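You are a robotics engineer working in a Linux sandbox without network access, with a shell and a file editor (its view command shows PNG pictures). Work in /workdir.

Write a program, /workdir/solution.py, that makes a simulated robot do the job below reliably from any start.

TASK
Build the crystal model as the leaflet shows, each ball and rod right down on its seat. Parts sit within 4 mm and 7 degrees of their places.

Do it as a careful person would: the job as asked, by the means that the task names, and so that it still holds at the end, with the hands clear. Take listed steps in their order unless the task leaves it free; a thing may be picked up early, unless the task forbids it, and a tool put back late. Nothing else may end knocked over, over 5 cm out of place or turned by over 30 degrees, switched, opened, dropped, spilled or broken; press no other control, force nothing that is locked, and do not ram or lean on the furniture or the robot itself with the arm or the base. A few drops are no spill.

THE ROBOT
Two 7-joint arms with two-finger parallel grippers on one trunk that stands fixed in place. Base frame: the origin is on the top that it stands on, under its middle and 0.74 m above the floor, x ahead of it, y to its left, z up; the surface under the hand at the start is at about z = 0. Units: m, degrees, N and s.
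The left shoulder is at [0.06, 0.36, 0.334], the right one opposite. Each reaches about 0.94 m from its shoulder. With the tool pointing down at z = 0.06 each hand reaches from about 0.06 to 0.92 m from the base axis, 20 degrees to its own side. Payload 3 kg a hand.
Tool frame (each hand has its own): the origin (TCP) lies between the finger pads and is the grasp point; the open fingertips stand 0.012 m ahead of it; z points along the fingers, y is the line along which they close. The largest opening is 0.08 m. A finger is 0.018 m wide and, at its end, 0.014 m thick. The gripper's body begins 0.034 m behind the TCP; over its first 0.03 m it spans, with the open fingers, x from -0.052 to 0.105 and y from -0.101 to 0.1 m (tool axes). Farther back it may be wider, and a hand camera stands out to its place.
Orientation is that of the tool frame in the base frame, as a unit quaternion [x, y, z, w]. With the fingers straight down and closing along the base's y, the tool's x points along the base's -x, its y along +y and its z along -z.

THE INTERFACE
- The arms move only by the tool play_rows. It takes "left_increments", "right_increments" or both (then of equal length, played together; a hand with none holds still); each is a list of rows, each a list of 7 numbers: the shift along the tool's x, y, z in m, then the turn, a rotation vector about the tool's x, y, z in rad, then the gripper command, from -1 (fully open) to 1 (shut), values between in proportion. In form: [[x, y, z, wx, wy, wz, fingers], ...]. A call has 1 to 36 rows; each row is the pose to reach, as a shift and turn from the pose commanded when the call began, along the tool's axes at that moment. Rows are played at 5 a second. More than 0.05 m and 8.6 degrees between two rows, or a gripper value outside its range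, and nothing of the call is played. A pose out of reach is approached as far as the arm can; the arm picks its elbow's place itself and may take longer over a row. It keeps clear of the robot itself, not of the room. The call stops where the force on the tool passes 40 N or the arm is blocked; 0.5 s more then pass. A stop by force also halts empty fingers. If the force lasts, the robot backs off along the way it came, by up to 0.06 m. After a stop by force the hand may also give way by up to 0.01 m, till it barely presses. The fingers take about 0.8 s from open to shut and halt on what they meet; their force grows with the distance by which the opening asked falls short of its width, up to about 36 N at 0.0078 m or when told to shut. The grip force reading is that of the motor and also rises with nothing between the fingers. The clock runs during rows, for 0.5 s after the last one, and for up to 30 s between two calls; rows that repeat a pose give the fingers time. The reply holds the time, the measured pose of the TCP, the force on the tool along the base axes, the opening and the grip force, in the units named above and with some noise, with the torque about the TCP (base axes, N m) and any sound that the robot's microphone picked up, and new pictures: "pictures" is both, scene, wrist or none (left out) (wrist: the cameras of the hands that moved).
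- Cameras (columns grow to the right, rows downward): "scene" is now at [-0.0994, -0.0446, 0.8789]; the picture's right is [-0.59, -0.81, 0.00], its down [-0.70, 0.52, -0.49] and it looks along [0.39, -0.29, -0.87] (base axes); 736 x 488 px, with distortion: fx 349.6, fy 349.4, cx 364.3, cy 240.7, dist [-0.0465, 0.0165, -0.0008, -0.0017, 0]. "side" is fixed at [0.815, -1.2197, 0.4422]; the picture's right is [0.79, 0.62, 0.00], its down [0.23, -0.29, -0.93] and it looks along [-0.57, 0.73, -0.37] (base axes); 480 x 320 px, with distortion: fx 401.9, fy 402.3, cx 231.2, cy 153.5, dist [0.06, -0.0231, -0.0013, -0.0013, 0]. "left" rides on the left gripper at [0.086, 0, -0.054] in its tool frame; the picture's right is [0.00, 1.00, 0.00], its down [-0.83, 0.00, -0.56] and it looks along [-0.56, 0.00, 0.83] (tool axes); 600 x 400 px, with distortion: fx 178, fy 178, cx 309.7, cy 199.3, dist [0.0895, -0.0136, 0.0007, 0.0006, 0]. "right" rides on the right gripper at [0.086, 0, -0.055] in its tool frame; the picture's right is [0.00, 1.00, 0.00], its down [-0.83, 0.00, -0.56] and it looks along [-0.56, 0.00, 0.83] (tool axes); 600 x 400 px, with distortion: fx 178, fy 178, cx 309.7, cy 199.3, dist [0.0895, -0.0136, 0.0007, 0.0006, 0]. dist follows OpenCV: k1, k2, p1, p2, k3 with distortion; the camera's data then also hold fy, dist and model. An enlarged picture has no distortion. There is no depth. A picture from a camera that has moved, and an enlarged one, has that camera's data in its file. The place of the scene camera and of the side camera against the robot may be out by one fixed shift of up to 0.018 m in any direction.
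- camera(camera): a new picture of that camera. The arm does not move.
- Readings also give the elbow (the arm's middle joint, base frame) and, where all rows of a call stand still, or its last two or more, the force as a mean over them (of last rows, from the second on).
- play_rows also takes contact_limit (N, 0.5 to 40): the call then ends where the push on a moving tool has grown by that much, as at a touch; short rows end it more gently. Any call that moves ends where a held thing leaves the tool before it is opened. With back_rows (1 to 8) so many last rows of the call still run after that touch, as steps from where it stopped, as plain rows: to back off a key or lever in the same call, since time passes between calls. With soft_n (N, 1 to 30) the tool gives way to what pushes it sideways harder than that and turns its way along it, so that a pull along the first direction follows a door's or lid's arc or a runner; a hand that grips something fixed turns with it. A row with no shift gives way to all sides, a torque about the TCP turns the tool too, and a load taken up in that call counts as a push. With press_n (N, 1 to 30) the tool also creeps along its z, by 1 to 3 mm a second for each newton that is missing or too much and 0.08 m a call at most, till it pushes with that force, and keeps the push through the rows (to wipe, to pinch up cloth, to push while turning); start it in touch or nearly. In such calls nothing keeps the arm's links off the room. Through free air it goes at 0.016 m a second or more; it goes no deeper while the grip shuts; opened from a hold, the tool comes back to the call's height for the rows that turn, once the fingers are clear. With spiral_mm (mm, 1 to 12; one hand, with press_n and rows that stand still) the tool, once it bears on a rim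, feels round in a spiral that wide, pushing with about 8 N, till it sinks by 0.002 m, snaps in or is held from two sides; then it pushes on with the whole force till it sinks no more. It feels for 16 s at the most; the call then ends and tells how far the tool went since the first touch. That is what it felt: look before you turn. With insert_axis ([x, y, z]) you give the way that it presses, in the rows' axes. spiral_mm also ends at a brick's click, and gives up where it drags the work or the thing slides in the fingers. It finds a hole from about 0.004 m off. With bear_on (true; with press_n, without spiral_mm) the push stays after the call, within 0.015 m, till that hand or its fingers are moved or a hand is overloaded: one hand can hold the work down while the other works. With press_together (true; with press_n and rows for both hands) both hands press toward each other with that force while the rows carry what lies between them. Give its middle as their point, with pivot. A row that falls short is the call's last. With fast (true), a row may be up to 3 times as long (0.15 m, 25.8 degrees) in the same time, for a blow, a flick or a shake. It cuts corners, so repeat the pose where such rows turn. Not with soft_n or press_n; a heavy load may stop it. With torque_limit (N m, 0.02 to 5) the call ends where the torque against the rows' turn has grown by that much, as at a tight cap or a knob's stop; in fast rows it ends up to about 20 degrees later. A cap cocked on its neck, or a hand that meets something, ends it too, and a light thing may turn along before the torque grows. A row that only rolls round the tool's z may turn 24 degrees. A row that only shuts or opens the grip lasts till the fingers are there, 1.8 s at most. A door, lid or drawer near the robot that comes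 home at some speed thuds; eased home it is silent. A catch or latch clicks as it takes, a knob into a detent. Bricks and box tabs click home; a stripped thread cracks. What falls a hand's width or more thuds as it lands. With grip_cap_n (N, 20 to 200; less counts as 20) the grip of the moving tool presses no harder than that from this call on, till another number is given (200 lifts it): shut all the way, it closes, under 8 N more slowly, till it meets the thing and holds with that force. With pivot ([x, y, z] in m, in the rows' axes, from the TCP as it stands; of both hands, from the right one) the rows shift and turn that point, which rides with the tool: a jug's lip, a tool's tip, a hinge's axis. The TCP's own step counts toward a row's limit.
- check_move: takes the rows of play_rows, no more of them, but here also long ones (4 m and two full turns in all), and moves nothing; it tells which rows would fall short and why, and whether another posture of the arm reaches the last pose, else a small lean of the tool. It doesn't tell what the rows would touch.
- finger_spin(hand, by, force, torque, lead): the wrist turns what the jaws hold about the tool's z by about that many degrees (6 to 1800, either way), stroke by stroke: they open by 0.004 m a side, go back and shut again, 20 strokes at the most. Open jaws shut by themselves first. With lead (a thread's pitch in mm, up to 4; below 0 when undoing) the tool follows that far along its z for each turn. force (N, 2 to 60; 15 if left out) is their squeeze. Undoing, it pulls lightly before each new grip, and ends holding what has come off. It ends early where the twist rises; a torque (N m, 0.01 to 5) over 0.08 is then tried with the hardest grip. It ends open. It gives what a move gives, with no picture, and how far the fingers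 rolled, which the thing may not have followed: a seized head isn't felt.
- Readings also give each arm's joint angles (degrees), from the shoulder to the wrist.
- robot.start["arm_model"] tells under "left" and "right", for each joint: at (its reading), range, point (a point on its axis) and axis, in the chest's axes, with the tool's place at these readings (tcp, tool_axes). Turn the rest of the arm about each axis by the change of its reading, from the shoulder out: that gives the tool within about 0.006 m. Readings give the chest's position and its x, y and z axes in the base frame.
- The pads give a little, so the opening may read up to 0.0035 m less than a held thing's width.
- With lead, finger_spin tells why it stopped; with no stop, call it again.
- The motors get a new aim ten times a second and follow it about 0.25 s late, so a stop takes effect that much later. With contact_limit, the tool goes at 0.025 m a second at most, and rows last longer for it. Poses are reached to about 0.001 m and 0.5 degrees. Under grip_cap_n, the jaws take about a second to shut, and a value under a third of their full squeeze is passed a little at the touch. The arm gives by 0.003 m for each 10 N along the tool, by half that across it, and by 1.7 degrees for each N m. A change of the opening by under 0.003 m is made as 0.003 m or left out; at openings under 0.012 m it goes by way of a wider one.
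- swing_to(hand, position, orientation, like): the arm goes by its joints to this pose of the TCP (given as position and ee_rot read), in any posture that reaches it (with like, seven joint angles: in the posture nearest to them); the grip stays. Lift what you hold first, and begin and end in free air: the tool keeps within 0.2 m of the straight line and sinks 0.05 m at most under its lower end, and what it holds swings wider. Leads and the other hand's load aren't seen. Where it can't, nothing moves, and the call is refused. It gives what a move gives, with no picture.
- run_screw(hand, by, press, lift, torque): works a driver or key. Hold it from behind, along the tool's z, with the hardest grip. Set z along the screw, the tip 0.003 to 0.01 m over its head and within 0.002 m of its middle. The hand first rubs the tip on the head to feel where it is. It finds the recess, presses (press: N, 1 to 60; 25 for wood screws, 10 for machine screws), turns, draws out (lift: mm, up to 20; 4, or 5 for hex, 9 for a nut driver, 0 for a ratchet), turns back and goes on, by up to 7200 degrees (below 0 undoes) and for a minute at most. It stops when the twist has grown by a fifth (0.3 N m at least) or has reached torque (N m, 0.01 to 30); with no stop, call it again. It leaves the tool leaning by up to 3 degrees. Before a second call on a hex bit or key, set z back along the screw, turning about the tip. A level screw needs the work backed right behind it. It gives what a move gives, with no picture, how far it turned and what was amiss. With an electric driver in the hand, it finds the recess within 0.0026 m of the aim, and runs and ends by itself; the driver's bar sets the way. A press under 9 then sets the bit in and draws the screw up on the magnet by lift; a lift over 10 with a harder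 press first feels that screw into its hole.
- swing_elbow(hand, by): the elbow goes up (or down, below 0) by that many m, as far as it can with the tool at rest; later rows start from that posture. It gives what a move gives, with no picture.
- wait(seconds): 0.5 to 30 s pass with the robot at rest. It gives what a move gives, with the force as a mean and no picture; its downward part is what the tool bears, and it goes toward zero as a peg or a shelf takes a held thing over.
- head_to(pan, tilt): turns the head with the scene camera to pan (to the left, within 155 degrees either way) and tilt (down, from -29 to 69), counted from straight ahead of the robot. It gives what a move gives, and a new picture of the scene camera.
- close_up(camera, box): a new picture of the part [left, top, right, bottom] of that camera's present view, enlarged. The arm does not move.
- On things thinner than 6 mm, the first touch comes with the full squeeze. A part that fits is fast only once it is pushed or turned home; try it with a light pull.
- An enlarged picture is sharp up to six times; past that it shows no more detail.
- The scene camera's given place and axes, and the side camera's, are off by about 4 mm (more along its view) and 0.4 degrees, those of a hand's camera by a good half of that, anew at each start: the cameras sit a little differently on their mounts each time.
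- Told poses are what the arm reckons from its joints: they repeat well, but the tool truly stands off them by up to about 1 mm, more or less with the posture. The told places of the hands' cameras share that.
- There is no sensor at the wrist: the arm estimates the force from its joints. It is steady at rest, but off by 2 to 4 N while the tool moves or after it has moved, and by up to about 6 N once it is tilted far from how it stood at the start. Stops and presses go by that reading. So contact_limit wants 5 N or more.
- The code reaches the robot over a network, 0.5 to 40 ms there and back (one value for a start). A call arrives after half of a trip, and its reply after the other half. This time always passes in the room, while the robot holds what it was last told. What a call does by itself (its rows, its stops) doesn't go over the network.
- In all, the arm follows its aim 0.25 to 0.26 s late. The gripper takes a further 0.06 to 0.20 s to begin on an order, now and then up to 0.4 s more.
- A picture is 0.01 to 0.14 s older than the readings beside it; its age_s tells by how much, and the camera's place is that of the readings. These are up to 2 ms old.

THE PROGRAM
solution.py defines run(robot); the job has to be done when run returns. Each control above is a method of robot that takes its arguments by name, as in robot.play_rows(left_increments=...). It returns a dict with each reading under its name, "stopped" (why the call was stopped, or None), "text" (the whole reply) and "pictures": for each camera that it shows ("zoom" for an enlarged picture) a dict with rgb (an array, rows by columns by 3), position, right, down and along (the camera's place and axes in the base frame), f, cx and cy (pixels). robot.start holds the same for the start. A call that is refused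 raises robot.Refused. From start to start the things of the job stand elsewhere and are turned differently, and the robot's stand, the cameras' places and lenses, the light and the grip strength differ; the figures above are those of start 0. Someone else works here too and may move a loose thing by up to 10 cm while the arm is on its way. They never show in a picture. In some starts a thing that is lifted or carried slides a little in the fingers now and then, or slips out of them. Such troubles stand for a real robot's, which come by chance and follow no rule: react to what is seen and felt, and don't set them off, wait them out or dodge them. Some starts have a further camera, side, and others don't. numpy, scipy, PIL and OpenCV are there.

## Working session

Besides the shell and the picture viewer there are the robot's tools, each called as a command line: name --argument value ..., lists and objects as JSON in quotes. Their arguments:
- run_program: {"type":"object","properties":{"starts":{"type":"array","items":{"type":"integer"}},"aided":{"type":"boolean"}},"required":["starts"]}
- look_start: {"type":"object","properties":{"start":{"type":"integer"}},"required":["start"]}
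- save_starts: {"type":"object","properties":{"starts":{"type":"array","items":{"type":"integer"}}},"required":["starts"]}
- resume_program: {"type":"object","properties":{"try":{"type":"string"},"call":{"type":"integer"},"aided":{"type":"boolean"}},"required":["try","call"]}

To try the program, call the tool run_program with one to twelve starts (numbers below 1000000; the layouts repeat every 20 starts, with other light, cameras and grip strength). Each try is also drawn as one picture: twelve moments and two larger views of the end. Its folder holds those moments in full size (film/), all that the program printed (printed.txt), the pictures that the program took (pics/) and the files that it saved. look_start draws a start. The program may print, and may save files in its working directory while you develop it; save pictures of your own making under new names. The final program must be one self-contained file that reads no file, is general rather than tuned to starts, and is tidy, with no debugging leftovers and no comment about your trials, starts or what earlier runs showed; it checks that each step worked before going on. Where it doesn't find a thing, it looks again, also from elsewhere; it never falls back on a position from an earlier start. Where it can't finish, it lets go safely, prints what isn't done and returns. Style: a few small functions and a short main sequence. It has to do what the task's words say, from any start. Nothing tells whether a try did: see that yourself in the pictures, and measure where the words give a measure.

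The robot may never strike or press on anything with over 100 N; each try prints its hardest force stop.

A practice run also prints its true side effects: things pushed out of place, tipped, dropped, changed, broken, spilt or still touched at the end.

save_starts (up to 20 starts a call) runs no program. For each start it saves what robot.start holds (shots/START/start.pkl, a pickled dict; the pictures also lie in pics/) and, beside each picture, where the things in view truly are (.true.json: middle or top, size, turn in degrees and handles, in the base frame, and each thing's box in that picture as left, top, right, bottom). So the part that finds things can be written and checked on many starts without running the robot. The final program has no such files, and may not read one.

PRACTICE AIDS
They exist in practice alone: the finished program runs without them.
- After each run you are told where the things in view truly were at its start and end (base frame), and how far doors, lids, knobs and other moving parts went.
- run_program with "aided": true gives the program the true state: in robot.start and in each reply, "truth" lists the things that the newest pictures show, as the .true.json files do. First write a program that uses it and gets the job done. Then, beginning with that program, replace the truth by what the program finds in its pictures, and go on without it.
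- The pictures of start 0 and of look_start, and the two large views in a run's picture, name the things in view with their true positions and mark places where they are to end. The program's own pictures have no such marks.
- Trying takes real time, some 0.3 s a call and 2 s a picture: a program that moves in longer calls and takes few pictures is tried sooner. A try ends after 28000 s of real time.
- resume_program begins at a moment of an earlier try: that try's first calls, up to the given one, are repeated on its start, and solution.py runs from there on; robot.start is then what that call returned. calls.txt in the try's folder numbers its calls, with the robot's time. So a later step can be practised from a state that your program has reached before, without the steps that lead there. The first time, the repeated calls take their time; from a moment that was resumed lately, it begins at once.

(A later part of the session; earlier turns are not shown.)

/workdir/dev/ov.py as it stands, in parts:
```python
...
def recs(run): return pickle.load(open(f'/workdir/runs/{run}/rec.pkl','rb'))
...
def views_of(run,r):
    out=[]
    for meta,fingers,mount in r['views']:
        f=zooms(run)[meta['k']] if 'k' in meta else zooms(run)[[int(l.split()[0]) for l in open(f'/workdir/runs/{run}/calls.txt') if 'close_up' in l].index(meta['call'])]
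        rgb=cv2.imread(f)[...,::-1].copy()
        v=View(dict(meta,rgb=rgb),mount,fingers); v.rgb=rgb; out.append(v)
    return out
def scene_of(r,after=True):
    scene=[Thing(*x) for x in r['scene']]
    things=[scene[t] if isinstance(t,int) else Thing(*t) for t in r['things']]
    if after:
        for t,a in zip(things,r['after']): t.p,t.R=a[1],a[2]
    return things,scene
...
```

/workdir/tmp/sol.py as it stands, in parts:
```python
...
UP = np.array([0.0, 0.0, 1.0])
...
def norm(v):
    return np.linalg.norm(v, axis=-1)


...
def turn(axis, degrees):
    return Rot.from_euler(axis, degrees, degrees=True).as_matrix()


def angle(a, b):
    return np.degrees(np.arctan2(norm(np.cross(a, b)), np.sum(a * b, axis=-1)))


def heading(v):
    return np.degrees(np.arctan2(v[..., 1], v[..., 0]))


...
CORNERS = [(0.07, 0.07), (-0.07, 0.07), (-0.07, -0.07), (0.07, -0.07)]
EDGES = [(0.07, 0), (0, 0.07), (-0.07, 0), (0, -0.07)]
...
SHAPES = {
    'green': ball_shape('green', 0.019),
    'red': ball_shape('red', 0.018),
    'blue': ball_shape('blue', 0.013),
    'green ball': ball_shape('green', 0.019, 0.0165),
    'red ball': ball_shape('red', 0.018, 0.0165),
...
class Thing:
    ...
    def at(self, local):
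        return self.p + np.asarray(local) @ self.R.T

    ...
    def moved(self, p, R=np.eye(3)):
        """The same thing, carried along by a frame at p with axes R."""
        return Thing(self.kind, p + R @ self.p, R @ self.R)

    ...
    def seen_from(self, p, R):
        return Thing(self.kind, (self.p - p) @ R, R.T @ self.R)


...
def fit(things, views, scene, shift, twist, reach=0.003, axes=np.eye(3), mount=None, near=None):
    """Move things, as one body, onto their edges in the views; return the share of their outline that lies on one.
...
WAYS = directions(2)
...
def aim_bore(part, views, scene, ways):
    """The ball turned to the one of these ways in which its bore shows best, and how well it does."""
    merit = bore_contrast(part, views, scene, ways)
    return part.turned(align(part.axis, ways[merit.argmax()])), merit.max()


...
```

```bash
cd /workdir; cat > tmp/t31.py <<'EOF'
# identify on recorded stocks: bore values by kind; upright vs other shares
import sys; sys.path.insert(0,'/workdir/dev')
from ov import *
for arg in sys.argv[1:]:
    run,_,sel=arg.partition(':'); R=recs(run)
    idx=[int(x) for x in sel.split(',')] if sel else [i for i,r in enumerate(R) if r['who']=='stock'][:1]
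    for i in idx:
        r=R[i]; V=views_of(run,r); sc=scene_of(r)[1]; out={}
        for t in sc:
            if t.kind in('green ball','red ball','stemmed ball'):
                others=[s for s in sc if s is not t]
                b,m=aim_bore(Thing(t.kind if t.kind!='stemmed ball' else 'red ball',t.p),V,others,WAYS[WAYS[:,2]>=0])
                out.setdefault(t.kind,[]).append(f'{m:.2f}@{angle(b.axis,UP):.0f}')
        print(run,i,len(V),out)
EOF
python3 tmp/t31.py 016_start6 017_start{0,1,2,3,7,9,11,12} 018_start{0,7,11,15,19} 018_start0:73,74
```

```text
016_start6 2 10 {'green ball': ['0.72@0', '0.72@0', '0.68@0', '0.68@0', '0.65@0', '0.67@1', '0.67@1', '0.68@1'], 'red ball': ['0.68@0', '0.65@3'], 'stemmed ball': ['0.08@3', '0.06@19', '0.06@3', '0.08@7']}
017_start0 2 10 {'green ball': ['0.72@0', '0.72@3', '0.72@0', '0.70@0', '0.65@2', '0.68@0', '0.68@0', '0.68@0'], 'red ball': ['0.72@0', '0.72@0'], 'stemmed ball': ['0.10@8', '0.09@5', '0.08@14']}
017_start1 2 10 {'green ball': ['0.72@0', '0.72@0', '0.68@1', '0.68@0', '0.68@0', '0.68@0', '0.65@0', '0.65@0'], 'red ball': ['0.71@0', '0.68@0'], 'stemmed ball': ['0.08@6', '0.09@5', '0.08@3']}
017_start2 2 10 {'green ball': ['0.70@1', '0.68@0', '0.68@0', '0.65@3', '0.64@1', '0.59@0', '0.65@0', '0.59@0'], 'stemmed ball': ['0.09@2', '0.08@8', '0.06@6', '0.07@6'], 'red ball': ['0.65@0', '0.65@1']}
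017_start3 2 10 {'green ball': ['0.72@0', '0.68@0', '0.65@3', '0.68@0', '0.65@2', '0.59@6', '0.61@1', '0.62@0'], 'stemmed ball': ['0.06@10', '0.06@4', '0.07@13', '0.05@18'], 'red ball': ['0.64@1', '0.57@1']}
017_start7 2 10 {'green ball': ['0.64@0', '0.62@0', '0.65@0', '0.65@1', '0.65@0', '0.65@2', '0.59@3', '0.59@0'], 'red ball': ['0.60@1', '0.59@1'], 'stemmed ball': ['0.07@10', '0.09@5', '0.10@6', '0.08@6']}
017_start9 2 10 {'green ball': ['0.65@0', '0.65@0', '0.68@0', '0.68@0', '0.64@2', '0.65@0', '0.62@2', '0.65@0'], 'stemmed ball': ['0.08@10', '0.07@1', '0.08@9', '0.03@15'], 'red ball': ['0.67@0', '0.62@0']}
017_start11 2 10 {'green ball': ['0.68@1', '0.66@3', '0.68@0', '0.65@1', '0.65@1', '0.63@2', '0.59@0', '0.59@0'], 'red ball': ['0.65@0', '0.64@2'], 'stemmed ball': ['0.05@13', '0.07@6', '0.08@5', '0.07@3']}
017_start12 2 10 {'green ball': ['0.68@0', '0.55@64', '0.68@0', '0.64@3', '0.65@0', '0.59@0', '0.64@3', '0.65@0'], 'red ball': ['0.68@0', '0.64@1'], 'stemmed ball': ['0.07@9', '0.09@13', '0.06@2', '0.07@7']}
018_start0 2 10 {'green ball': ['0.72@0', '0.72@1', '0.72@0', '0.72@0', '0.68@0', '0.68@0', '0.68@0', '0.68@0'], 'red ball': ['0.71@0', '0.72@0'], 'stemmed ball': ['0.10@11', '0.09@11', '0.11@6', '0.09@7']}
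018_start7 2 10 {'green ball': ['0.64@1', '0.64@0', '0.64@1', '0.64@2', '0.53@6', '0.64@2', '0.59@4', '0.59@0'], 'red ball': ['0.61@4', '0.62@3'], 'stemmed ball': ['0.08@17', '0.09@8', '0.10@7', '0.08@5']}
018_start11 2 10 {'green ball': ['0.65@2', '0.65@0', '0.64@1', '0.65@0', '0.65@2', '0.65@2', '0.59@0', '0.59@0'], 'stemmed ball': ['0.07@7', '0.06@11', '0.09@7', '0.08@5'], 'red ball': ['0.63@2', '0.59@3']}
018_start15 2 10 {'green ball': ['0.71@0', '0.72@0', '0.68@1', '0.58@5', '0.63@0', '0.63@1', '0.59@3', '0.65@2'], 'red ball': ['0.68@0', '0.56@0'], 'stemmed ball': ['0.06@12', '0.03@17', '0.08@4', '0.07@5']}
018_start19 2 10 {'green ball': ['0.72@1', '0.72@1', '0.68@0', '0.68@0', '0.65@0', '0.59@3', '0.64@1', '0.65@0'], 'stemmed ball': ['0.10@3', '0.09@18', '0.10@2', '0.10@6'], 'red ball': ['0.71@1', '0.64@3']}
018_start0 73 10 {'green ball': ['0.59@7', '0.56@7', '0.59@1', '0.65@1', '0.62@1', '0.64@2', '0.59@0'], 'red ball': ['0.61@5', '0.60@2'], 'stemmed ball': ['0.08@19', '0.08@3', '0.07@3', '0.07@17']}
018_start0 74 3 {'green ball': ['0.00@0', '0.00@0', '0.00@0', '0.00@0', '0.00@0', '0.00@0', '0.00@0'], 'red ball': ['0.00@0', '0.00@0'], 'stemmed ball': ['0.07@24', '0.11@23', '0.08@22', '0.09@9']}
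```

```bash
cd /workdir; python3 dev/ov.py 018_start0 3 500 74 73:0,1,2,3,4,5; grep -n "#7[34] " runs/018_start0/log.txt | cut -c1-250; grep -n "stemmed ball" runs/018_start0/log.txt | sed -n 1,6p | cut -c1-220
```

```text
184:[ 251  325.8] #73 STOCK cpu 11.9 mount (-1.0 1.0 0.3 -3.8 -3.5 -5.9) missing {} built 3 ['stemmed ball (298.4 -200.2 121.7) tilt 59 head -87 ']
189:[ 261  357.6] #74 SECOND stemmed ball (300.9 -200.7 117.4) tilt 0 head 0 
184:[ 251  325.8] #73 STOCK cpu 11.9 mount (-1.0 1.0 0.3 -3.8 -3.5 -5.9) missing {} built 3 ['stemmed ball (298.4 -200.2 121.7) tilt 59 head -87 ']
189:[ 261  357.6] #74 SECOND stemmed ball (300.9 -200.7 117.4) tilt 0 head 0 
270:[ 357  464.0] #110 spot_part stemmed ball share 0.16 d (-0.7 -0.5 0.0) rot [ 0. -0. -0.] tilt 0.0 true-est (3.6 -0.4 -3.5) tilt 0
271:[ 357  464.0] TROUBLE in take : the stemmed ball is not where it was
285:[ 387  510.2] #112 spot_part stemmed ball share 0.92 d (2.0 -1.7 -1.4) rot [ 0.2 -0.4 -0. ] tilt 0.5 true-est (-2.1 1.5 -2.1) tilt 0
290:[ 391  516.5] TOOK stemmed ball cpu 1.0 posture [  0.25   7.94   0.17 112.45  -0.01  -0.74  -0.  ] load (-0.0 0.0 3.9) tilt -42 roll -0
```

View /workdir/tmp/a.png

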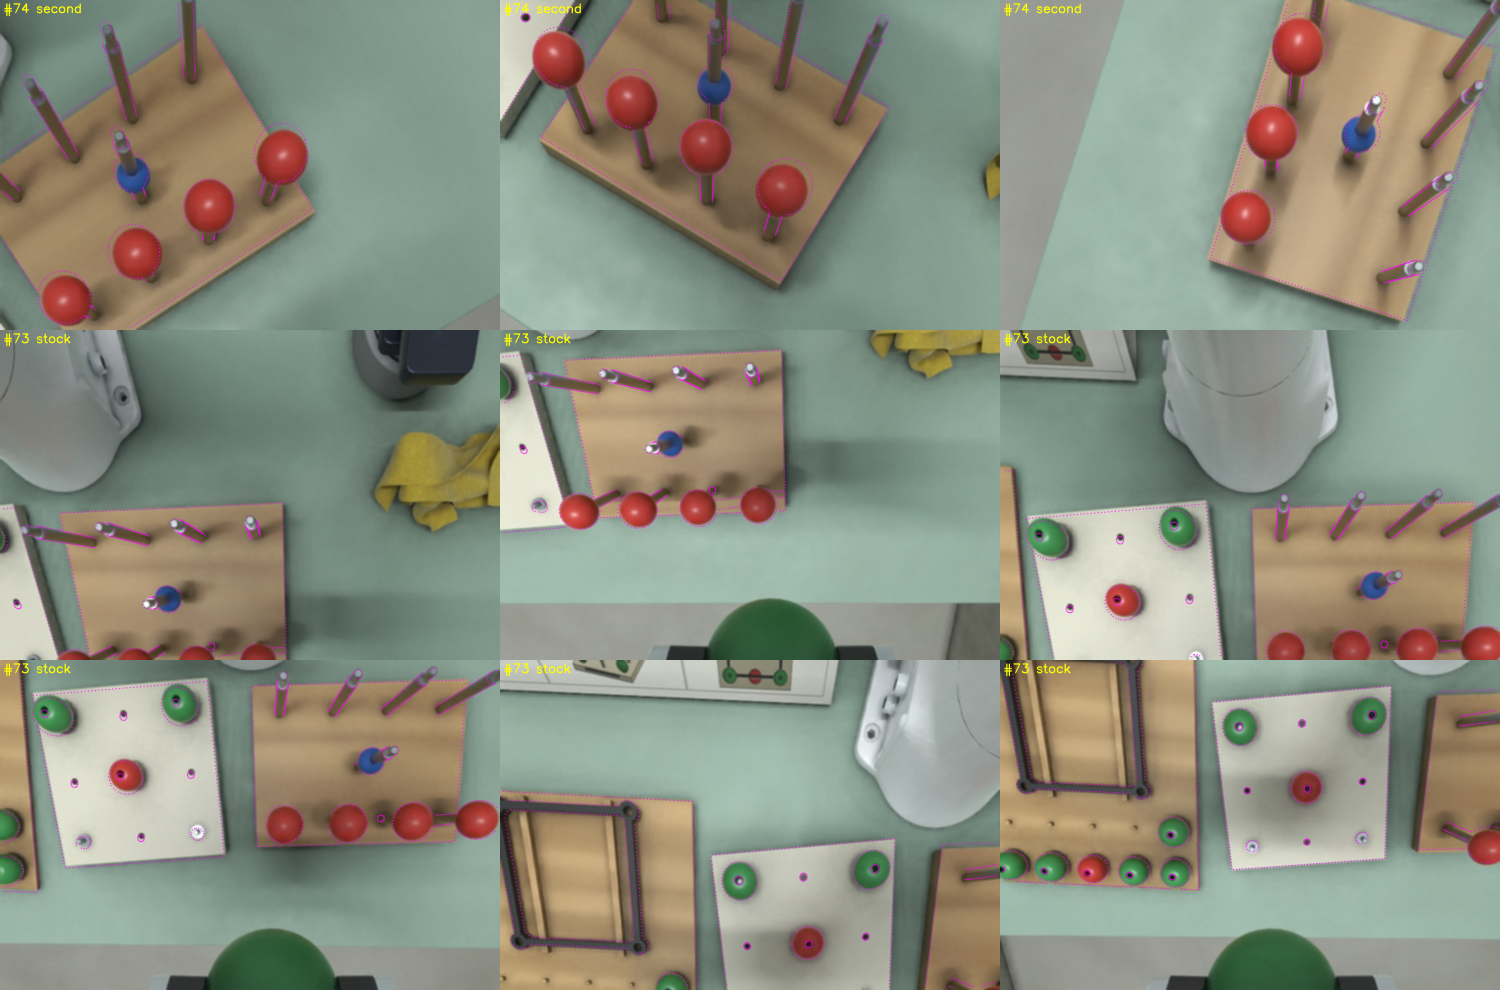

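```bash
cd /workdir; sed -n 172,190p runs/018_start0/log.txt | cut -c1-260; python3 - <<'EOF'
import sys; sys.path.insert(0,'/workdir/dev')
from ov import *
for i in (73,74):
  for m,f,mt in recs('018_start0')[i]['views']: print({k:v for k,v in m.items() if k in('call','age_s','position','along')})
EOF
```

```text
[ 225  294.9] #71 spot_load green ball share 0.89 d (0.3 0.0 -0.2) rot [ 0.4 -0.1  0.1] tilt 0.3 true-est (0.3 -1.4 -3.7) tilt 1
[ 227  294.9] #72 spot_seat base share 0.76 d (-3.2 0.2 1.5) rot [ 0.   0.  -0.2] tilt 0.0 true-est (1.6 -1.3 -2.7) tilt 0
[ 228  296.3]   play 8 14 (318.4 -423.5 94.1) err (1.6 -0.1 19.6) tip (1.6 -0.3 19.6) F [-1.0, 1.3, -0.4] gap 0.0355 q [ 40 -21 -72 174 -48  27  46] elb [ 0.04 -0.48  0.64]  ["right hand out of reach, approached as far as the arm can: row 3 (row 3: the arm wou
[ 228  296.3] TROUBLE in put : a pose was out of reach
[ 229  298.1]   play 6  (318.0 -423.8 154.2) err (-0.4 -0.3 0.1) tip (-0.4 -0.2 0.1) F [0.1, 0.9, -1.7] gap 0.0355 q [ 28 -42 -58 174 -47  48  46] elb [-0.06 -0.51  0.6 ]  
[ 231  304.9]   play 31  (285.0 -130.2 384.0) err (1.8 0.0 -0.6) tip (1.7 0.0 -0.6) F [-0.6, 0.7, -0.4] gap 0.0355 q [ 74 -41 -27 143  -6  83  55] elb [ 0.05 -0.52  0.62]  
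[ 235  308.2]   play 13  (343.4 -334.9 366.4) err (1.1 0.3 -0.1) tip (1.1 0.3 -0.1) F [0.4, 2.0, -0.9] gap 0.0355 q [ 60 -50 -45 142 -20 100  34] elb [ 0.01 -0.57  0.58]  
[ 238  312.1]   play 16  (459.4 -529.9 379.9) err (-0.6 0.1 -0.1) tip (-0.6 0.0 -0.1) F [-0.6, 1.3, -0.6] gap 0.0355 q [ 65 -41 -68 118 -35 101  10] elb [ 0.05 -0.56  0.59]  
[ 239  315.8]   swing_to 0  (460.2 -529.8 380.0)  F [0.0, 0.9, -0.1] gap 0.0355 q [-36 -10  15 121  -4  87 -21] elb [ 0.09 -0.36  0.66]  
[ 241  319.1]   play 14  (283.2 -539.9 383.2) err (-0.0 0.3 -1.4) tip (-0.0 0.3 -1.4) F [-1.2, 0.6, -1.3] gap 0.0355 q [-40 -42   5 147  -5  86 -36] elb [-0.05 -0.26  0.62]  
[ 245  322.5]   play 13  (341.5 -745.2 366.3) err (-0.8 0.0 -0.2) tip (-0.8 0.1 -0.2) F [-1.1, 1.0, -0.1] gap 0.0355 q [-47  -4   0 117 -17  84 -43] elb [ 0.1  -0.4   0.66]  
[ 249  325.8]   play 13  (282.9 -950.7 384.6) err (-0.3 -0.5 -0.0) tip (-0.3 -0.4 -0.0) F [-0.6, 1.2, -0.3] gap 0.0355 q [-57  17 -10  88 -10  82 -64] elb [ 0.14 -0.51  0.61]  
[ 251  325.8] #73 STOCK cpu 11.9 mount (-1.0 1.0 0.3 -3.8 -3.5 -5.9) missing {} built 3 ['stemmed ball (298.4 -200.2 121.7) tilt 59 head -87 ']
[ 253  345.7]   play 36  (498.1 -410.0 405.0) err (-0.2 0.6 -1.2) tip (-0.2 0.6 -1.2) F [-0.1, 0.6, -0.3] gap 0.0355 q [-21  -4  11 110   7 100  14] elb [ 0.12 -0.37  0.66]  
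[ 254  347.8]   play 8  (441.4 -287.4 412.6) err (-0.1 -0.4 0.5) tip (-0.0 -0.5 0.4) F [0.8, 1.6, 0.0] gap 0.0355 q [-22 -16  21 121  20 100  27] elb [ 0.06 -0.33  0.66]  
[ 257  352.7]   play 21  (477.7 -80.7 378.6) err (0.4 -0.2 -0.1) tip (0.3 -0.2 -0.1) F [-1.0, 0.2, -0.4] gap 0.0355 q [  2  22  38  86  -8 116   9] elb [ 0.23 -0.3   0.6 ]  
[ 260  357.6]   play 21  (244.5 -41.9 412.2) err (-0.0 -0.2 0.1) tip (0.0 -0.1 0.0) F [-1.1, 1.3, -1.7] gap 0.0355 q [ 18 -30  43 128  -4  93 -54] elb [-0.06 -0.34  0.64]  
[ 261  357.6] #74 SECOND stemmed ball (300.9 -200.7 117.4) tilt 0 head 0 
[ 262  357.6] #75 spot_load green ball share 0.98 d (-0.3 -1.1 0.4) rot [ 2.  -0.   0.2] tilt 24.9 true-est (0.9 -0.5 -3.4) tilt 25
{'position': array([ 0.216 , -0.1293,  0.459 ]), 'along': array([ 0.3358, -0.0019, -0.942 ]), 'age_s': 0.027, 'call': 232}
{'position': array([ 0.216 , -0.1293,  0.459 ]), 'along': array([ 0.3358, -0.0019, -0.942 ]), 'age_s': 0.054, 'call': 233}
{'position': array([ 0.2864, -0.3346,  0.4513]), 'along': array([ 0.1886,  0.002 , -0.982 ]), 'age_s': 0.032, 'call': 236}
{'position': array([ 0.2864, -0.3346,  0.4513]), 'along': array([ 0.1886,  0.002 , -0.982 ]), 'age_s': 0.049, 'call': 237}
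{'position': array([ 0.2141, -0.5395,  0.4583]), 'along': array([ 0.3377, -0.0005, -0.9413]), 'age_s': 0.035, 'call': 242}
{'position': array([ 0.2141, -0.5395,  0.4583]), 'along': array([ 0.3377, -0.0005, -0.9413]), 'age_s': 0.028, 'call': 243}
{'position': array([ 0.2848, -0.7447,  0.4512]), 'along': array([ 0.1882,  0.0021, -0.9822]), 'age_s': 0.039, 'call': 246}
{'position': array([ 0.2847, -0.7447,  0.4512]), 'along': array([ 0.1882,  0.0021, -0.9822]), 'age_s': 0.033, 'call': 247}
{'position': array([ 0.2138, -0.9505,  0.4598]), 'along': array([ 0.3388,  0.0019, -0.9409]), 'age_s': 0.041, 'call': 250}
{'position': array([ 0.2138, -0.9505,  0.4599]), 'along': array([ 0.3388,  0.0019, -0.9409]), 'age_s': 0.047, 'call': 251}
{'position': array([ 0.4011, -0.2625,  0.5031]), 'along': array([ 0.0676, -0.039 , -0.997 ]), 'age_s': 0.053, 'call': 255}
{'position': array([ 0.4525, -0.0968,  0.4759]), 'along': array([-0.0842, -0.0559, -0.9948]), 'age_s': 0.055, 'call': 258}
{'position': array([ 0.2604, -0.0861,  0.5028]), 'along': array([-0.0249,  0.0724, -0.997 ]), 'age_s': 0.053, 'call': 261}
```

```bash
cd /workdir; grep -n "#16[6-9] \|#17[0-9] \|#18[0-4] \|short\|TOOK frame" runs/018_start15/log.txt | awk -F: '$1>0' | sed -n '/TOOK frame/,+16p' | cut -c1-200; python3 dev/ov.py 018_start15 4 450 169 171 174
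```

```text
424:[ 521  611.5] TOOK frame cpu 0.5 posture [  0.48 -58.02   0.08 146.4   -0.01  -0.01  -0.  ] load (-0.3 70.0 9.4) tilt -0 roll -0
425:[ 525  611.5] #169 spot_load frame share 0.45 d (1.3 -0.7 0.6) rot [-1.2 -1.  -0.5] tilt 1.3 true-est (0.1 -0.1 -7.3) tilt 3
426:[ 526  611.5] #170 SEARCH frame
427:[ 530  611.5] #171 spot_load frame share 0.48 d (-0.0 0.1 0.1) rot [-0.4 -0.5 -0.2] tilt 1.8 true-est (0.1 -0.5 -6.8) tilt 3
429:[ 536  620.8] #172 spot_load frame share 0.49 d (-0.5 0.2 1.3) rot [ 1.2 -1.3 -0.2] tilt 1.4 true-est (0.3 0.2 -6.8) tilt 3
430:[ 537  620.8] #173 SEARCH frame
431:[ 541  620.8] #174 spot_load frame share 0.61 d (-0.1 -0.1 -0.0) rot [0.  0.3 0.1] tilt 7.8 true-est (0.3 -0.3 -11.8) tilt 3
432:[ 543  620.8] #175 spot_seat base share 0.60 d (0.6 1.5 -0.8) rot [ 0.  0. -0.] tilt 0.0 true-est (-0.9 -1.0 0.8) tilt 0
434:[ 548  628.5] #176 spot_load frame share 0.59 d (0.3 -0.0 3.8) rot [-2.  -0.5 -0.3] tilt 1.9 true-est (-0.9 -1.1 -8.6) tilt 3
435:[ 549  628.5] #177 SEARCH frame
436:[ 553  628.5] #178 spot_load frame share 0.56 d (0.1 -0.0 -0.6) rot [-0.4  0.7  0.1] tilt 1.4 true-est (-1.1 -1.1 -7.4) tilt 3
437:[ 555  628.5] #179 spot_seat base share 0.56 d (0.2 -0.3 0.4) rot [0. 0. 0.] tilt 0.0 true-est (-1.1 -0.8 0.3) tilt 0
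441:[ 562  638.9] #180 spot_load frame share 0.98 d (-0.1 0.1 -1.8) rot [-1.8 -0.4  0.2] tilt 1.4 true-est (-0.3 -0.9 -0.8) tilt 1
442:[ 562  638.9]   short 3.8
444:[ 567  641.0] #181 spot_load frame share 0.99 d (-0.1 -0.1 0.2) rot [ 0.2  0.2 -0. ] tilt 1.6 true-est (-1.1 -0.3 -1.2) tilt 2
445:[ 569  641.0] #182 spot_seat base share 0.62 d (-0.3 0.1 -0.0) rot [ 0.  0. -0.] tilt 0.0 true-est (-0.8 -0.9 0.4) tilt 0
447:[ 574  643.1] #183 spot_load frame share 0.99 d (-0.4 -0.1 0.1) rot [ 0.  -0.1  0.1] tilt 0.3 true-est (-0.3 -0.4 -1.2) tilt 0
```

View /workdir/tmp/a.png

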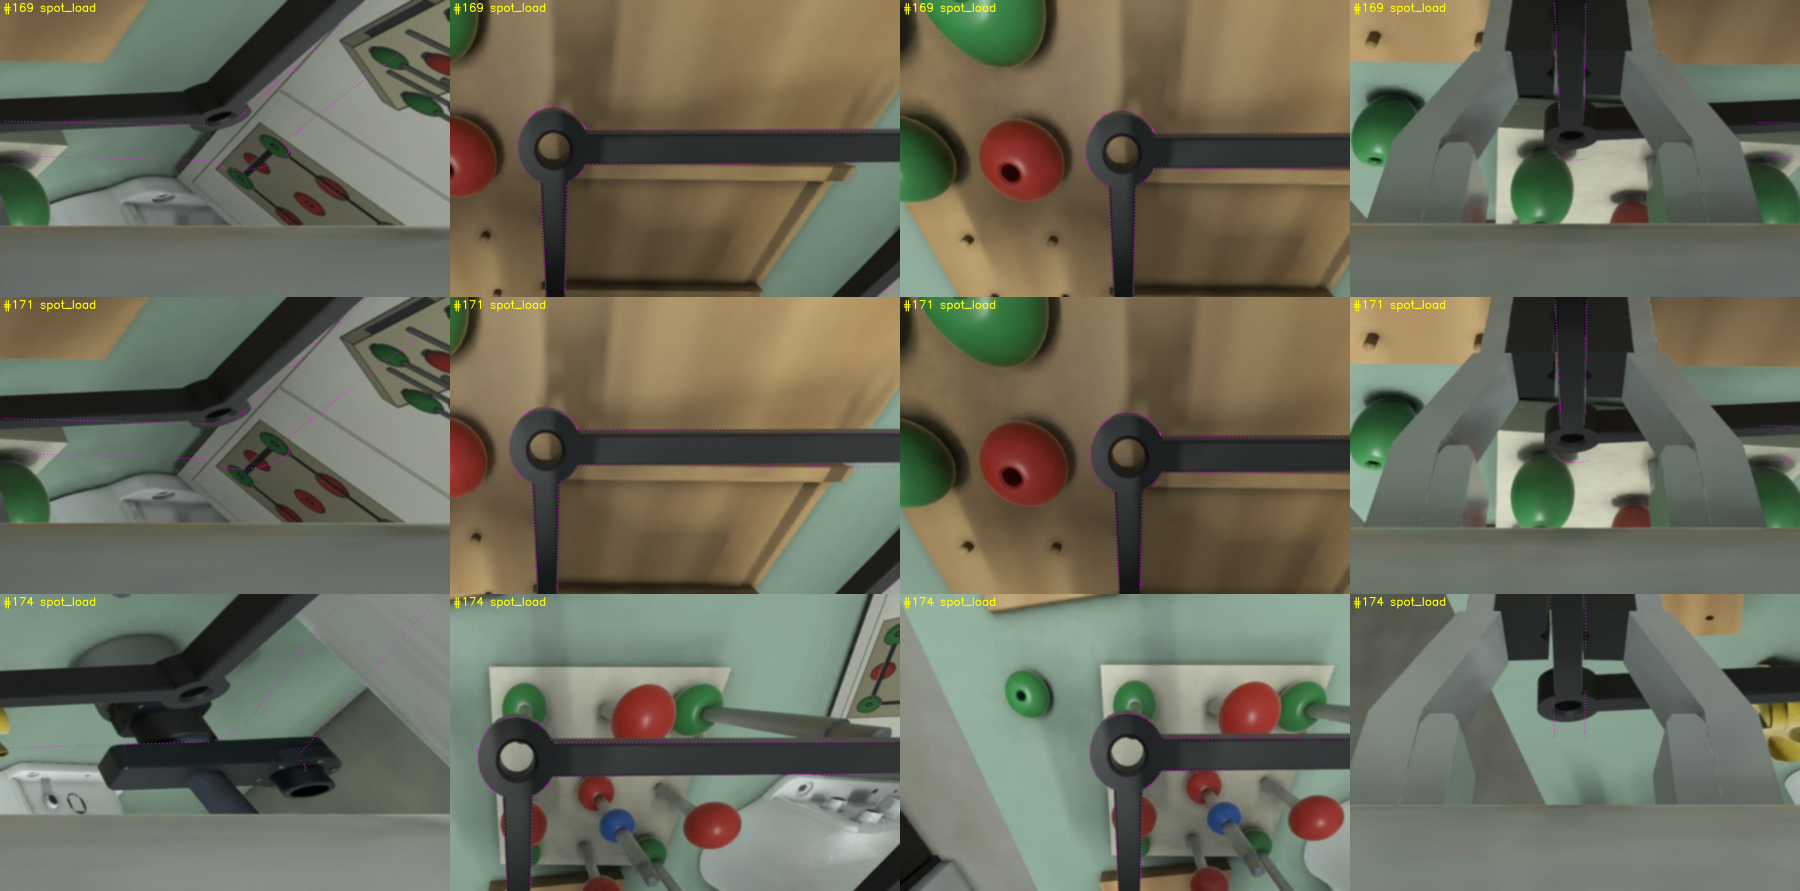

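```bash
cd /workdir; cat > tmp/t32.py <<'EOF'
import sys; sys.path.insert(0,'/workdir/dev')
from ov import *
run=sys.argv[1]; R=recs(run)
for i in map(int,sys.argv[2:]):
    r0,r1=R[i-1],R[i]; close,wide=views_of(run,r0),views_of(run,r1)
    things,scene=scene_of(r0,False); part=things[0]; scene=[s for s in scene if s is not part]; Rh=r0['args'][3]
    cam=close[0].told; p=None
    # hand position from fingers
    f=close[0].fingers; p=(f[0].mean(0)+f[2].mean(0))/2-Rh@[0,0,0.002]
    def match(t,views,slack): return fit([t],views,scene+[t],slack*np.array([0.0012,0.0007,0.0012]),slack*np.array([1.5,2,1.5]),0.003+0.001*slack,Rh)
    for name,views in (('wide',wide),('both',wide+close)):
        G=[part.moved(Rh@(x,0,z)).seen_from(p,Rh).moved(p,Rh@turn('y',pitch)) for x in np.arange(-0.024,0.025,0.008) for z in (0,0.005) for pitch in range(-24,25,8)]
        t=time.time(); S=[match(g,views,3) for g in G]; o=np.argsort(S)[::-1][:4]; t=time.time()-t
        print(i,name,f'{t:.1f}s',[(round(S[k],2),round(match(G[k],close,2),2),(G[k].seen_from(p,Rh).p*1e3).round(1).tolist(),round(angle(G[k].axis,UP),1)) for k in o])
EOF
python3 tmp/t32.py 018_start15 170 173 177
```

```text
170 wide 3.9s [(np.float64(0.58), np.float64(0.45), [1.1, 69.3, 10.1], np.float64(1.3)), (np.float64(0.57), np.float64(0.47), [0.7, 69.0, 4.4], np.float64(11.0)), (np.float64(0.56), np.float64(0.55), [-0.3, 68.9, 10.5], np.float64(7.5)), (np.float64(0.55), np.float64(0.57), [0.1, 69.1, 9.1], np.float64(5.4))]
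170 both 15.2s [(np.float64(0.56), np.float64(0.54), [-0.3, 68.9, 10.6], np.float64(7.4)), (np.float64(0.55), np.float64(0.57), [0.1, 69.1, 9.1], np.float64(5.5)), (np.float64(0.48), np.float64(0.45), [0.4, 69.2, 15.2], np.float64(2.3)), (np.float64(0.47), np.float64(0.48), [0.7, 69.3, 10.3], np.float64(1.8))]
173 wide 3.8s [(np.float64(0.62), np.float64(0.56), [0.2, 69.5, 6.0], np.float64(7.1)), (np.float64(0.54), np.float64(0.49), [-0.2, 69.2, 13.8], np.float64(0.4)), (np.float64(0.54), np.float64(0.59), [0.4, 69.6, 4.1], np.float64(11.7)), (np.float64(0.49), np.float64(0.32), [-7.5, 69.3, 15.5], np.float64(6.4))]
173 both 15.0s [(np.float64(0.55), np.float64(0.55), [0.0, 69.4, 6.9], np.float64(5.7)), (np.float64(0.51), np.float64(0.49), [0.7, 69.7, 3.0], np.float64(12.9)), (np.float64(0.46), np.float64(0.46), [0.1, 69.3, 16.1], np.float64(2.4)), (np.float64(0.42), np.float64(0.48), [0.5, 69.5, 11.4], np.float64(1.4))]
177 wide 3.9s [(np.float64(0.65), np.float64(0.57), [0.2, 69.2, 11.4], np.float64(1.5)), (np.float64(0.61), np.float64(0.58), [1.2, 69.7, 6.7], np.float64(11.4)), (np.float64(0.61), np.float64(0.6), [0.3, 69.4, 10.6], np.float64(2.2)), (np.float64(0.58), np.float64(0.49), [-7.3, 69.2, 9.6], np.float64(2.7))]
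177 both 14.9s [(np.float64(0.63), np.float64(0.62), [1.0, 69.6, 6.5], np.float64(8.4)), (np.float64(0.62), np.float64(0.63), [1.1, 69.6, 6.2], np.float64(8.7)), (np.float64(0.58), np.float64(0.6), [1.3, 69.7, 6.5], np.float64(11.8)), (np.float64(0.57), np.float64(0.57), [-0.1, 69.3, 12.2], np.float64(3.0))]
```

```bash
cd /workdir; cat > tmp/t33.py <<'EOF'
import sys; sys.path.insert(0,'/workdir/dev')
from ov import *
S0=list(SHAPES['frame'].solids)
for run in sys.argv[1:]:
    R=recs(run); out=[]
    for i,r in enumerate(R):
        if r['who'] not in('spot_load','spot_part','put') or r['after'][0][0]!='frame': continue
        try: V=views_of(run,r)
        except Exception: continue
        res=[]
        for tone,reach in (('metal',0),('dark',0),('dark',0.004)):
            SHAPES['frame'].solids[:]=[(c,tone) for c,_ in S0]
            things,scene=scene_of(r,False); a=list(r['args']); a[2]+=reach; s=fit(things,V,scene,*a); res.append((s,things[0]))
        out.append(f"#{i}{r['who'][-4:]} "+'/'.join(f'{s:.2f}' for s,_ in res)+' '+'/'.join(f'{norm(t.at(np.c_[CORNERS,[0]*4])-res[0][1].at(np.c_[CORNERS,[0]*4])).max()*1e3:.1f}' for _,t in res[1:]))
    print(run,' | '.join(out))
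EOF
python3 tmp/t33.py 016_start6 017_start{2,3,9,12} 018_start{0,7,11,15}
```

```text
016_start6 #139part 0.88/0.77/0.77 0.1/0.1 | #140load 0.92/0.93/0.93 0.0/0.1 | #141load 0.96/0.98/0.99 0.4/0.3 | #143load 0.96/0.96/0.96 0.1/0.1 | #145load 0.99/1.00/1.00 0.0/0.0 | #146put 0.91/0.89/0.89 0.1/0.0
017_start2 #133part 0.95/0.94/0.94 0.0/0.0 | #134load 0.98/0.96/0.96 0.1/0.1 | #135load 0.97/0.95/0.95 0.0/0.0 | #137load 0.97/0.96/0.96 0.0/0.0 | #139load 0.99/0.99/0.99 0.0/0.0 | #140put 0.96/0.88/0.88 0.0/0.0
017_start3 #141part 0.92/0.91/0.90 0.0/0.0 | #142load 0.95/0.90/0.89 0.0/0.0 | #143load 0.94/0.93/0.93 0.0/0.0 | #145load 0.96/0.94/0.94 0.0/0.0 | #147load 0.93/0.94/0.94 0.1/0.1 | #148put 0.85/0.85/0.85 0.1/0.1
017_start9 #150part 0.92/0.89/0.89 0.0/0.0 | #151load 0.93/0.90/0.90 0.0/0.0 | #152load 0.95/0.92/0.92 0.0/0.0 | #154load 0.94/0.92/0.92 0.1/0.1 | #156load 0.93/0.90/0.91 0.0/0.0 | #157put 0.84/0.82/0.82 0.0/0.0
017_start12 #141part 0.92/0.91/0.91 0.0/0.0 | #142load 0.95/0.92/0.92 0.0/0.0 | #143load 0.96/0.80/0.65 0.2/3.5 | #145load 0.96/0.79/0.57 0.1/3.5 | #147load 0.96/0.80/0.80 0.0/0.0 | #148put 0.98/0.77/0.79 0.2/0.2
018_start0 #273part 0.51/0.47/0.50 0.1/5.4 | #274load 0.60/0.59/0.58 0.1/0.0 | #276load 0.62/0.61/0.42 2.8/7.1 | #277load 0.63/0.58/0.39 0.1/5.4 | #279load 0.63/0.91/0.91 4.0/4.0 | #281load 0.59/0.54/0.89 1.5/3.6 | #283load 0.50/0.39/0.35 0.7/5.9 | #285load 0.95/0.87/0.87 0.0/0.0 | #286put 0.87/0.84/0.84 0.0/0.0
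018_start7 #247part 1.00/1.00/1.00 0.0/0.0 | #248load 0.97/0.98/0.98 0.0/0.0 | #249load 0.98/0.89/0.89 0.2/0.2 | #251load 0.98/0.90/0.90 0.2/0.2 | #253load 0.97/0.94/0.94 0.1/0.1 | #254put 0.97/0.95/0.95 0.1/0.1
018_start11 #155part 1.00/0.98/0.98 0.0/0.0 | #156load 0.99/0.98/0.98 0.0/0.0 | #157load 0.97/0.96/0.96 0.0/0.0 | #159load 0.97/0.96/0.95 0.0/0.0 | #161load 0.99/0.96/0.96 0.0/0.0 | #162put 0.97/0.90/0.90 0.1/0.1
018_start15 #168part 0.91/0.91/0.91 0.0/0.0 | #169load 0.45/0.43/0.41 3.3/6.3 | #171load 0.48/0.38/0.43 1.1/6.3 | #172load 0.49/0.37/0.36 6.1/7.5 | #174load 0.61/0.56/0.55 0.2/0.1 | #176load 0.59/0.55/0.55 7.0/7.0 | #178load 0.56/0.45/0.44 7.6/7.1 | #180load 0.98/0.97/0.97 0.0/0.0 | #181load 0.99/0.98/0.98 0.0/0.0 | #183load 0.99/0.98/0.98 0.0/0.0 | #185load 0.99/0.99/0.99 0.0/0.0 | #186put 0.83/0.82/0.82 0.0/0.0
```

```bash
cd /workdir; grep -n "#27[3-9] \|#28[0-6] \|TOOK frame" runs/018_start0/log.txt | cut -c1-200; python3 dev/ov.py 018_start0 4 450 273 274 281
```

```text
785:[1082 1419.0] #273 spot_part frame share 0.51 d (-2.8 0.9 0.5) rot [-0.3 -2.   0. ] tilt 2.1 true-est (0.6 -1.0 -0.8) tilt 0
790:[1086 1425.5] TOOK frame cpu 0.4 posture [  0.45 -64.23   0.08 -28.45   0.04   0.     0.  ] load (-0.5 -70.0 10.1) tilt 0 roll -0
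791:[1090 1425.5] #274 spot_load frame share 0.60 d (0.2 0.3 -0.6) rot [-0.1  0.2 -0.1] tilt 2.2 true-est (0.7 -1.0 -1.6) tilt 0
792:[1091 1425.5] #275 SEARCH frame
793:[1095 1425.5] #276 spot_load frame share 0.62 d (0.3 -0.1 -1.4) rot [0.4 0.4 0.1] tilt 1.6 true-est (0.9 -1.3 -3.0) tilt 0
797:[1103 1441.8] #277 spot_load frame share 0.63 d (-0.3 0.2 -0.1) rot [ 0.5 -0.2 -0. ] tilt 0.5 true-est (-0.8 -1.2 -1.6) tilt 2
798:[1104 1441.8] #278 SEARCH frame
799:[1108 1441.8] #279 spot_load frame share 0.63 d (-0.1 0.1 0.1) rot [-0.3 -0.1 -0.1] tilt 0.3 true-est (-0.8 -1.2 -1.6) tilt 2
800:[1110 1441.8] #280 spot_seat base share 0.53 d (-0.7 4.5 0.7) rot [0.  0.  0.4] tilt 0.0 true-est (-0.2 -1.9 -2.5) tilt 0
802:[1115 1449.5] #281 spot_load frame share 0.59 d (0.3 -0.1 -0.6) rot [-0.3  0.5  0.1] tilt 0.7 true-est (-0.2 -1.7 -2.4) tilt 1
803:[1116 1449.5] #282 SEARCH frame
804:[1120 1449.5] #283 spot_load frame share 0.50 d (-0.2 0.1 0.0) rot [-0.2 -0.  -0.1] tilt 1.4 true-est (-1.1 9.1 0.1) tilt 1
805:[1122 1449.5] #284 spot_seat base share 0.63 d (-0.1 -0.1 0.3) rot [0.  0.  0.1] tilt 0.0 true-est (-0.2 -1.8 -2.8) tilt 0
808:[1128 1458.4] #285 spot_load frame share 0.95 d (-0.1 -0.1 -0.4) rot [ 0.4  0.  -0. ] tilt 0.4 true-est (0.1 -2.0 -4.6) tilt 0
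812:[1134 1461.6] #286 put frame share 0.87 d (0.9 0.3 1.0) rot [ 0.2 -0.  -0.2] tilt 0.2 true-est (-0.0 -2.1 -3.8) tilt 0
```

View /workdir/tmp/a.png

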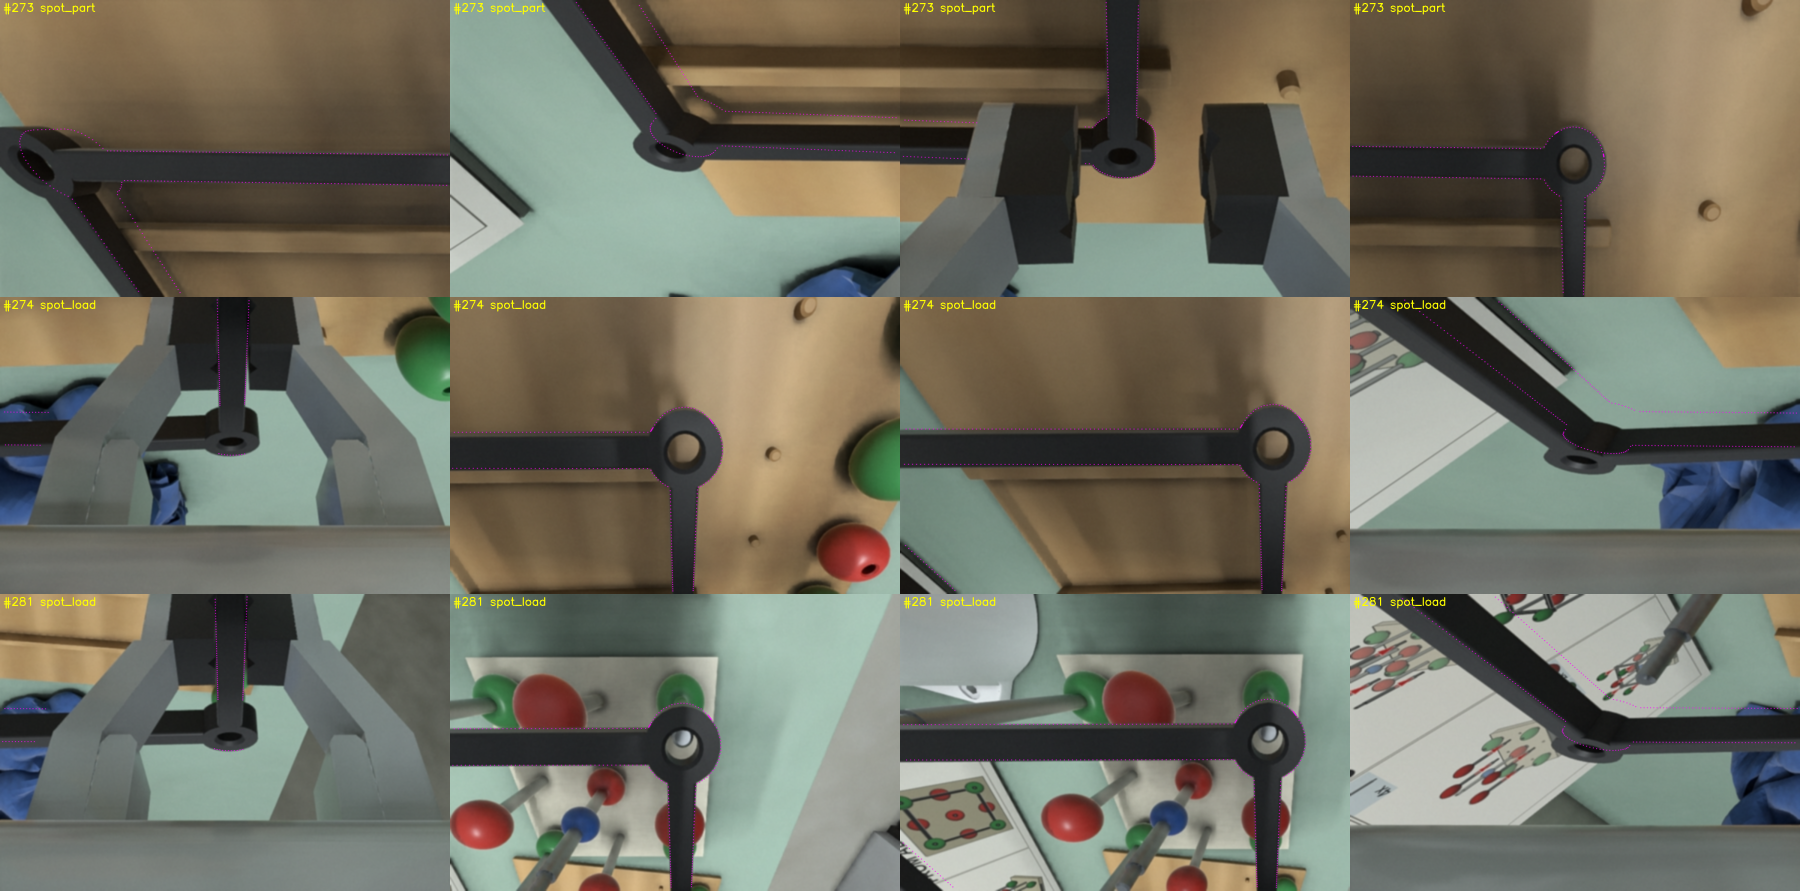

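```bash
cd /workdir; cat > tmp/t34.py <<'EOF'
import sys; sys.path.insert(0,'/workdir/dev')
from ov import *
def rocked(frame,tips):
    sides = (Thing('side', frame.at((*at, 0)), frame.R @ turn('z', heading(np.array(at)))) for at in EDGES)
    return [frame.seen_from(s.p, s.R).moved(s.p, s.R @ turn('y', tip)) for s in sides for tip in tips]
for arg in sys.argv[1:]:
  run,sel=arg.split(':'); R=recs(run)
  for i in map(int,sel.split(',')):
    r0=R[i]; close=views_of(run,r0)
    things,scene=scene_of(r0); part=things[0]; scene=[s for s in scene if s is not part]; Rh=r0['args'][3]
    def match(t,views,slack): return fit([t],views,scene+[t],slack*np.array([0.0012,0.0007,0.0012]),slack*np.array([1.5,2,1.5]),0.003+0.001*slack,Rh)
    for tips,sl in (((-2.5,2.5),1),((-5,-2.5,2.5,5),1),((-3,3),2)):
        best,m=part,r0['share']; H=[]; t=time.time()
        for _ in range(3):
            G=rocked(best,tips); S=[match(g,close,sl) for g in G]
            if max(S)>m: best,m=G[int(np.argmax(S))],max(S)
            H.append(round(float(m),2))
            if m>0.85: break
        print(run,i,tips,sl,round(r0['share'],2),H,((best.p-part.p)*1e3).round(1),round(angle(best.axis,UP),1),f'{time.time()-t:.1f}s')
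EOF
python3 tmp/t34.py 018_start15:169,172,174,176 018_start0:274,277,281,283
```

```text
018_start15 169 (-2.5, 2.5) 1 0.45 [0.53, 0.96] [ 0.5  0.8 -6.6] 2.6 1.8s
018_start15 169 (-5, -2.5, 2.5, 5) 1 0.45 [0.96] [ 0.5  0.8 -6.6] 2.6 1.8s
018_start15 169 (-3, 3) 2 0.45 [0.48, 0.49, 0.52] [ 0.4  1.  -5.9] 2.9 2.7s
018_start15 172 (-2.5, 2.5) 1 0.49 [0.52, 0.56, 0.57] [0.1 0.6 4.6] 8.6 2.7s
018_start15 172 (-5, -2.5, 2.5, 5) 1 0.49 [0.93] [ 0.7  0.5 -5.6] 3.3 1.8s
018_start15 172 (-3, 3) 2 0.49 [0.93] [ 0.7  0.5 -5.6] 3.3 0.9s
018_start15 174 (-2.5, 2.5) 1 0.61 [0.61, 0.61, 0.61] [0. 0. 0.] 7.8 2.6s
018_start15 174 (-5, -2.5, 2.5, 5) 1 0.61 [0.65, 0.69, 0.74] [-1.  -3.  15.2] 17.3 4.8s
018_start15 174 (-3, 3) 2 0.61 [0.61, 0.61, 0.61] [0. 0. 0.] 7.8 2.7s
018_start15 176 (-2.5, 2.5) 1 0.59 [0.59, 0.59, 0.6] [-0. -0. -0.] 1.9 2.7s
018_start15 176 (-5, -2.5, 2.5, 5) 1 0.59 [0.98] [ 0.3  0.1 -7.5] 2.6 1.8s
018_start15 176 (-3, 3) 2 0.59 [0.61, 0.61, 0.61] [ 0.   0.1 -0.5] 2.3 2.8s
018_start0 274 (-2.5, 2.5) 1 0.6 [0.95] [-0.2  0.3  3. ] 0.2 0.9s
018_start0 274 (-5, -2.5, 2.5, 5) 1 0.6 [0.95] [-0.2  0.3  3. ] 0.2 1.6s
018_start0 274 (-3, 3) 2 0.6 [0.96] [-0.2  0.3  3. ] 0.2 0.9s
018_start0 277 (-2.5, 2.5) 1 0.63 [0.95] [-0.1  0.3  2.2] 1.9 0.9s
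018_start0 277 (-5, -2.5, 2.5, 5) 1 0.63 [0.95] [-0.1  0.3  2.2] 1.9 1.8s
018_start0 277 (-3, 3) 2 0.63 [0.94] [-0.1  0.3  2.2] 1.9 0.9s
018_start0 281 (-2.5, 2.5) 1 0.59 [0.94] [-0.   0.   1.4] 1.5 0.9s
018_start0 281 (-5, -2.5, 2.5, 5) 1 0.59 [0.94] [-0.   0.   1.4] 1.5 1.8s
018_start0 281 (-3, 3) 2 0.59 [0.94] [-0.1  0.   1.3] 1.5 0.9s
018_start0 283 (-2.5, 2.5) 1 0.5 [0.55, 0.55, 0.55] [0.  0.7 4.4] 2.0 2.7s
018_start0 283 (-5, -2.5, 2.5, 5) 1 0.5 [0.55, 0.55, 0.55] [0.  0.7 4.4] 2.0 5.4s
018_start0 283 (-3, 3) 2 0.5 [0.55, 0.55, 0.55] [0.  0.8 4.6] 1.9 2.8s
```

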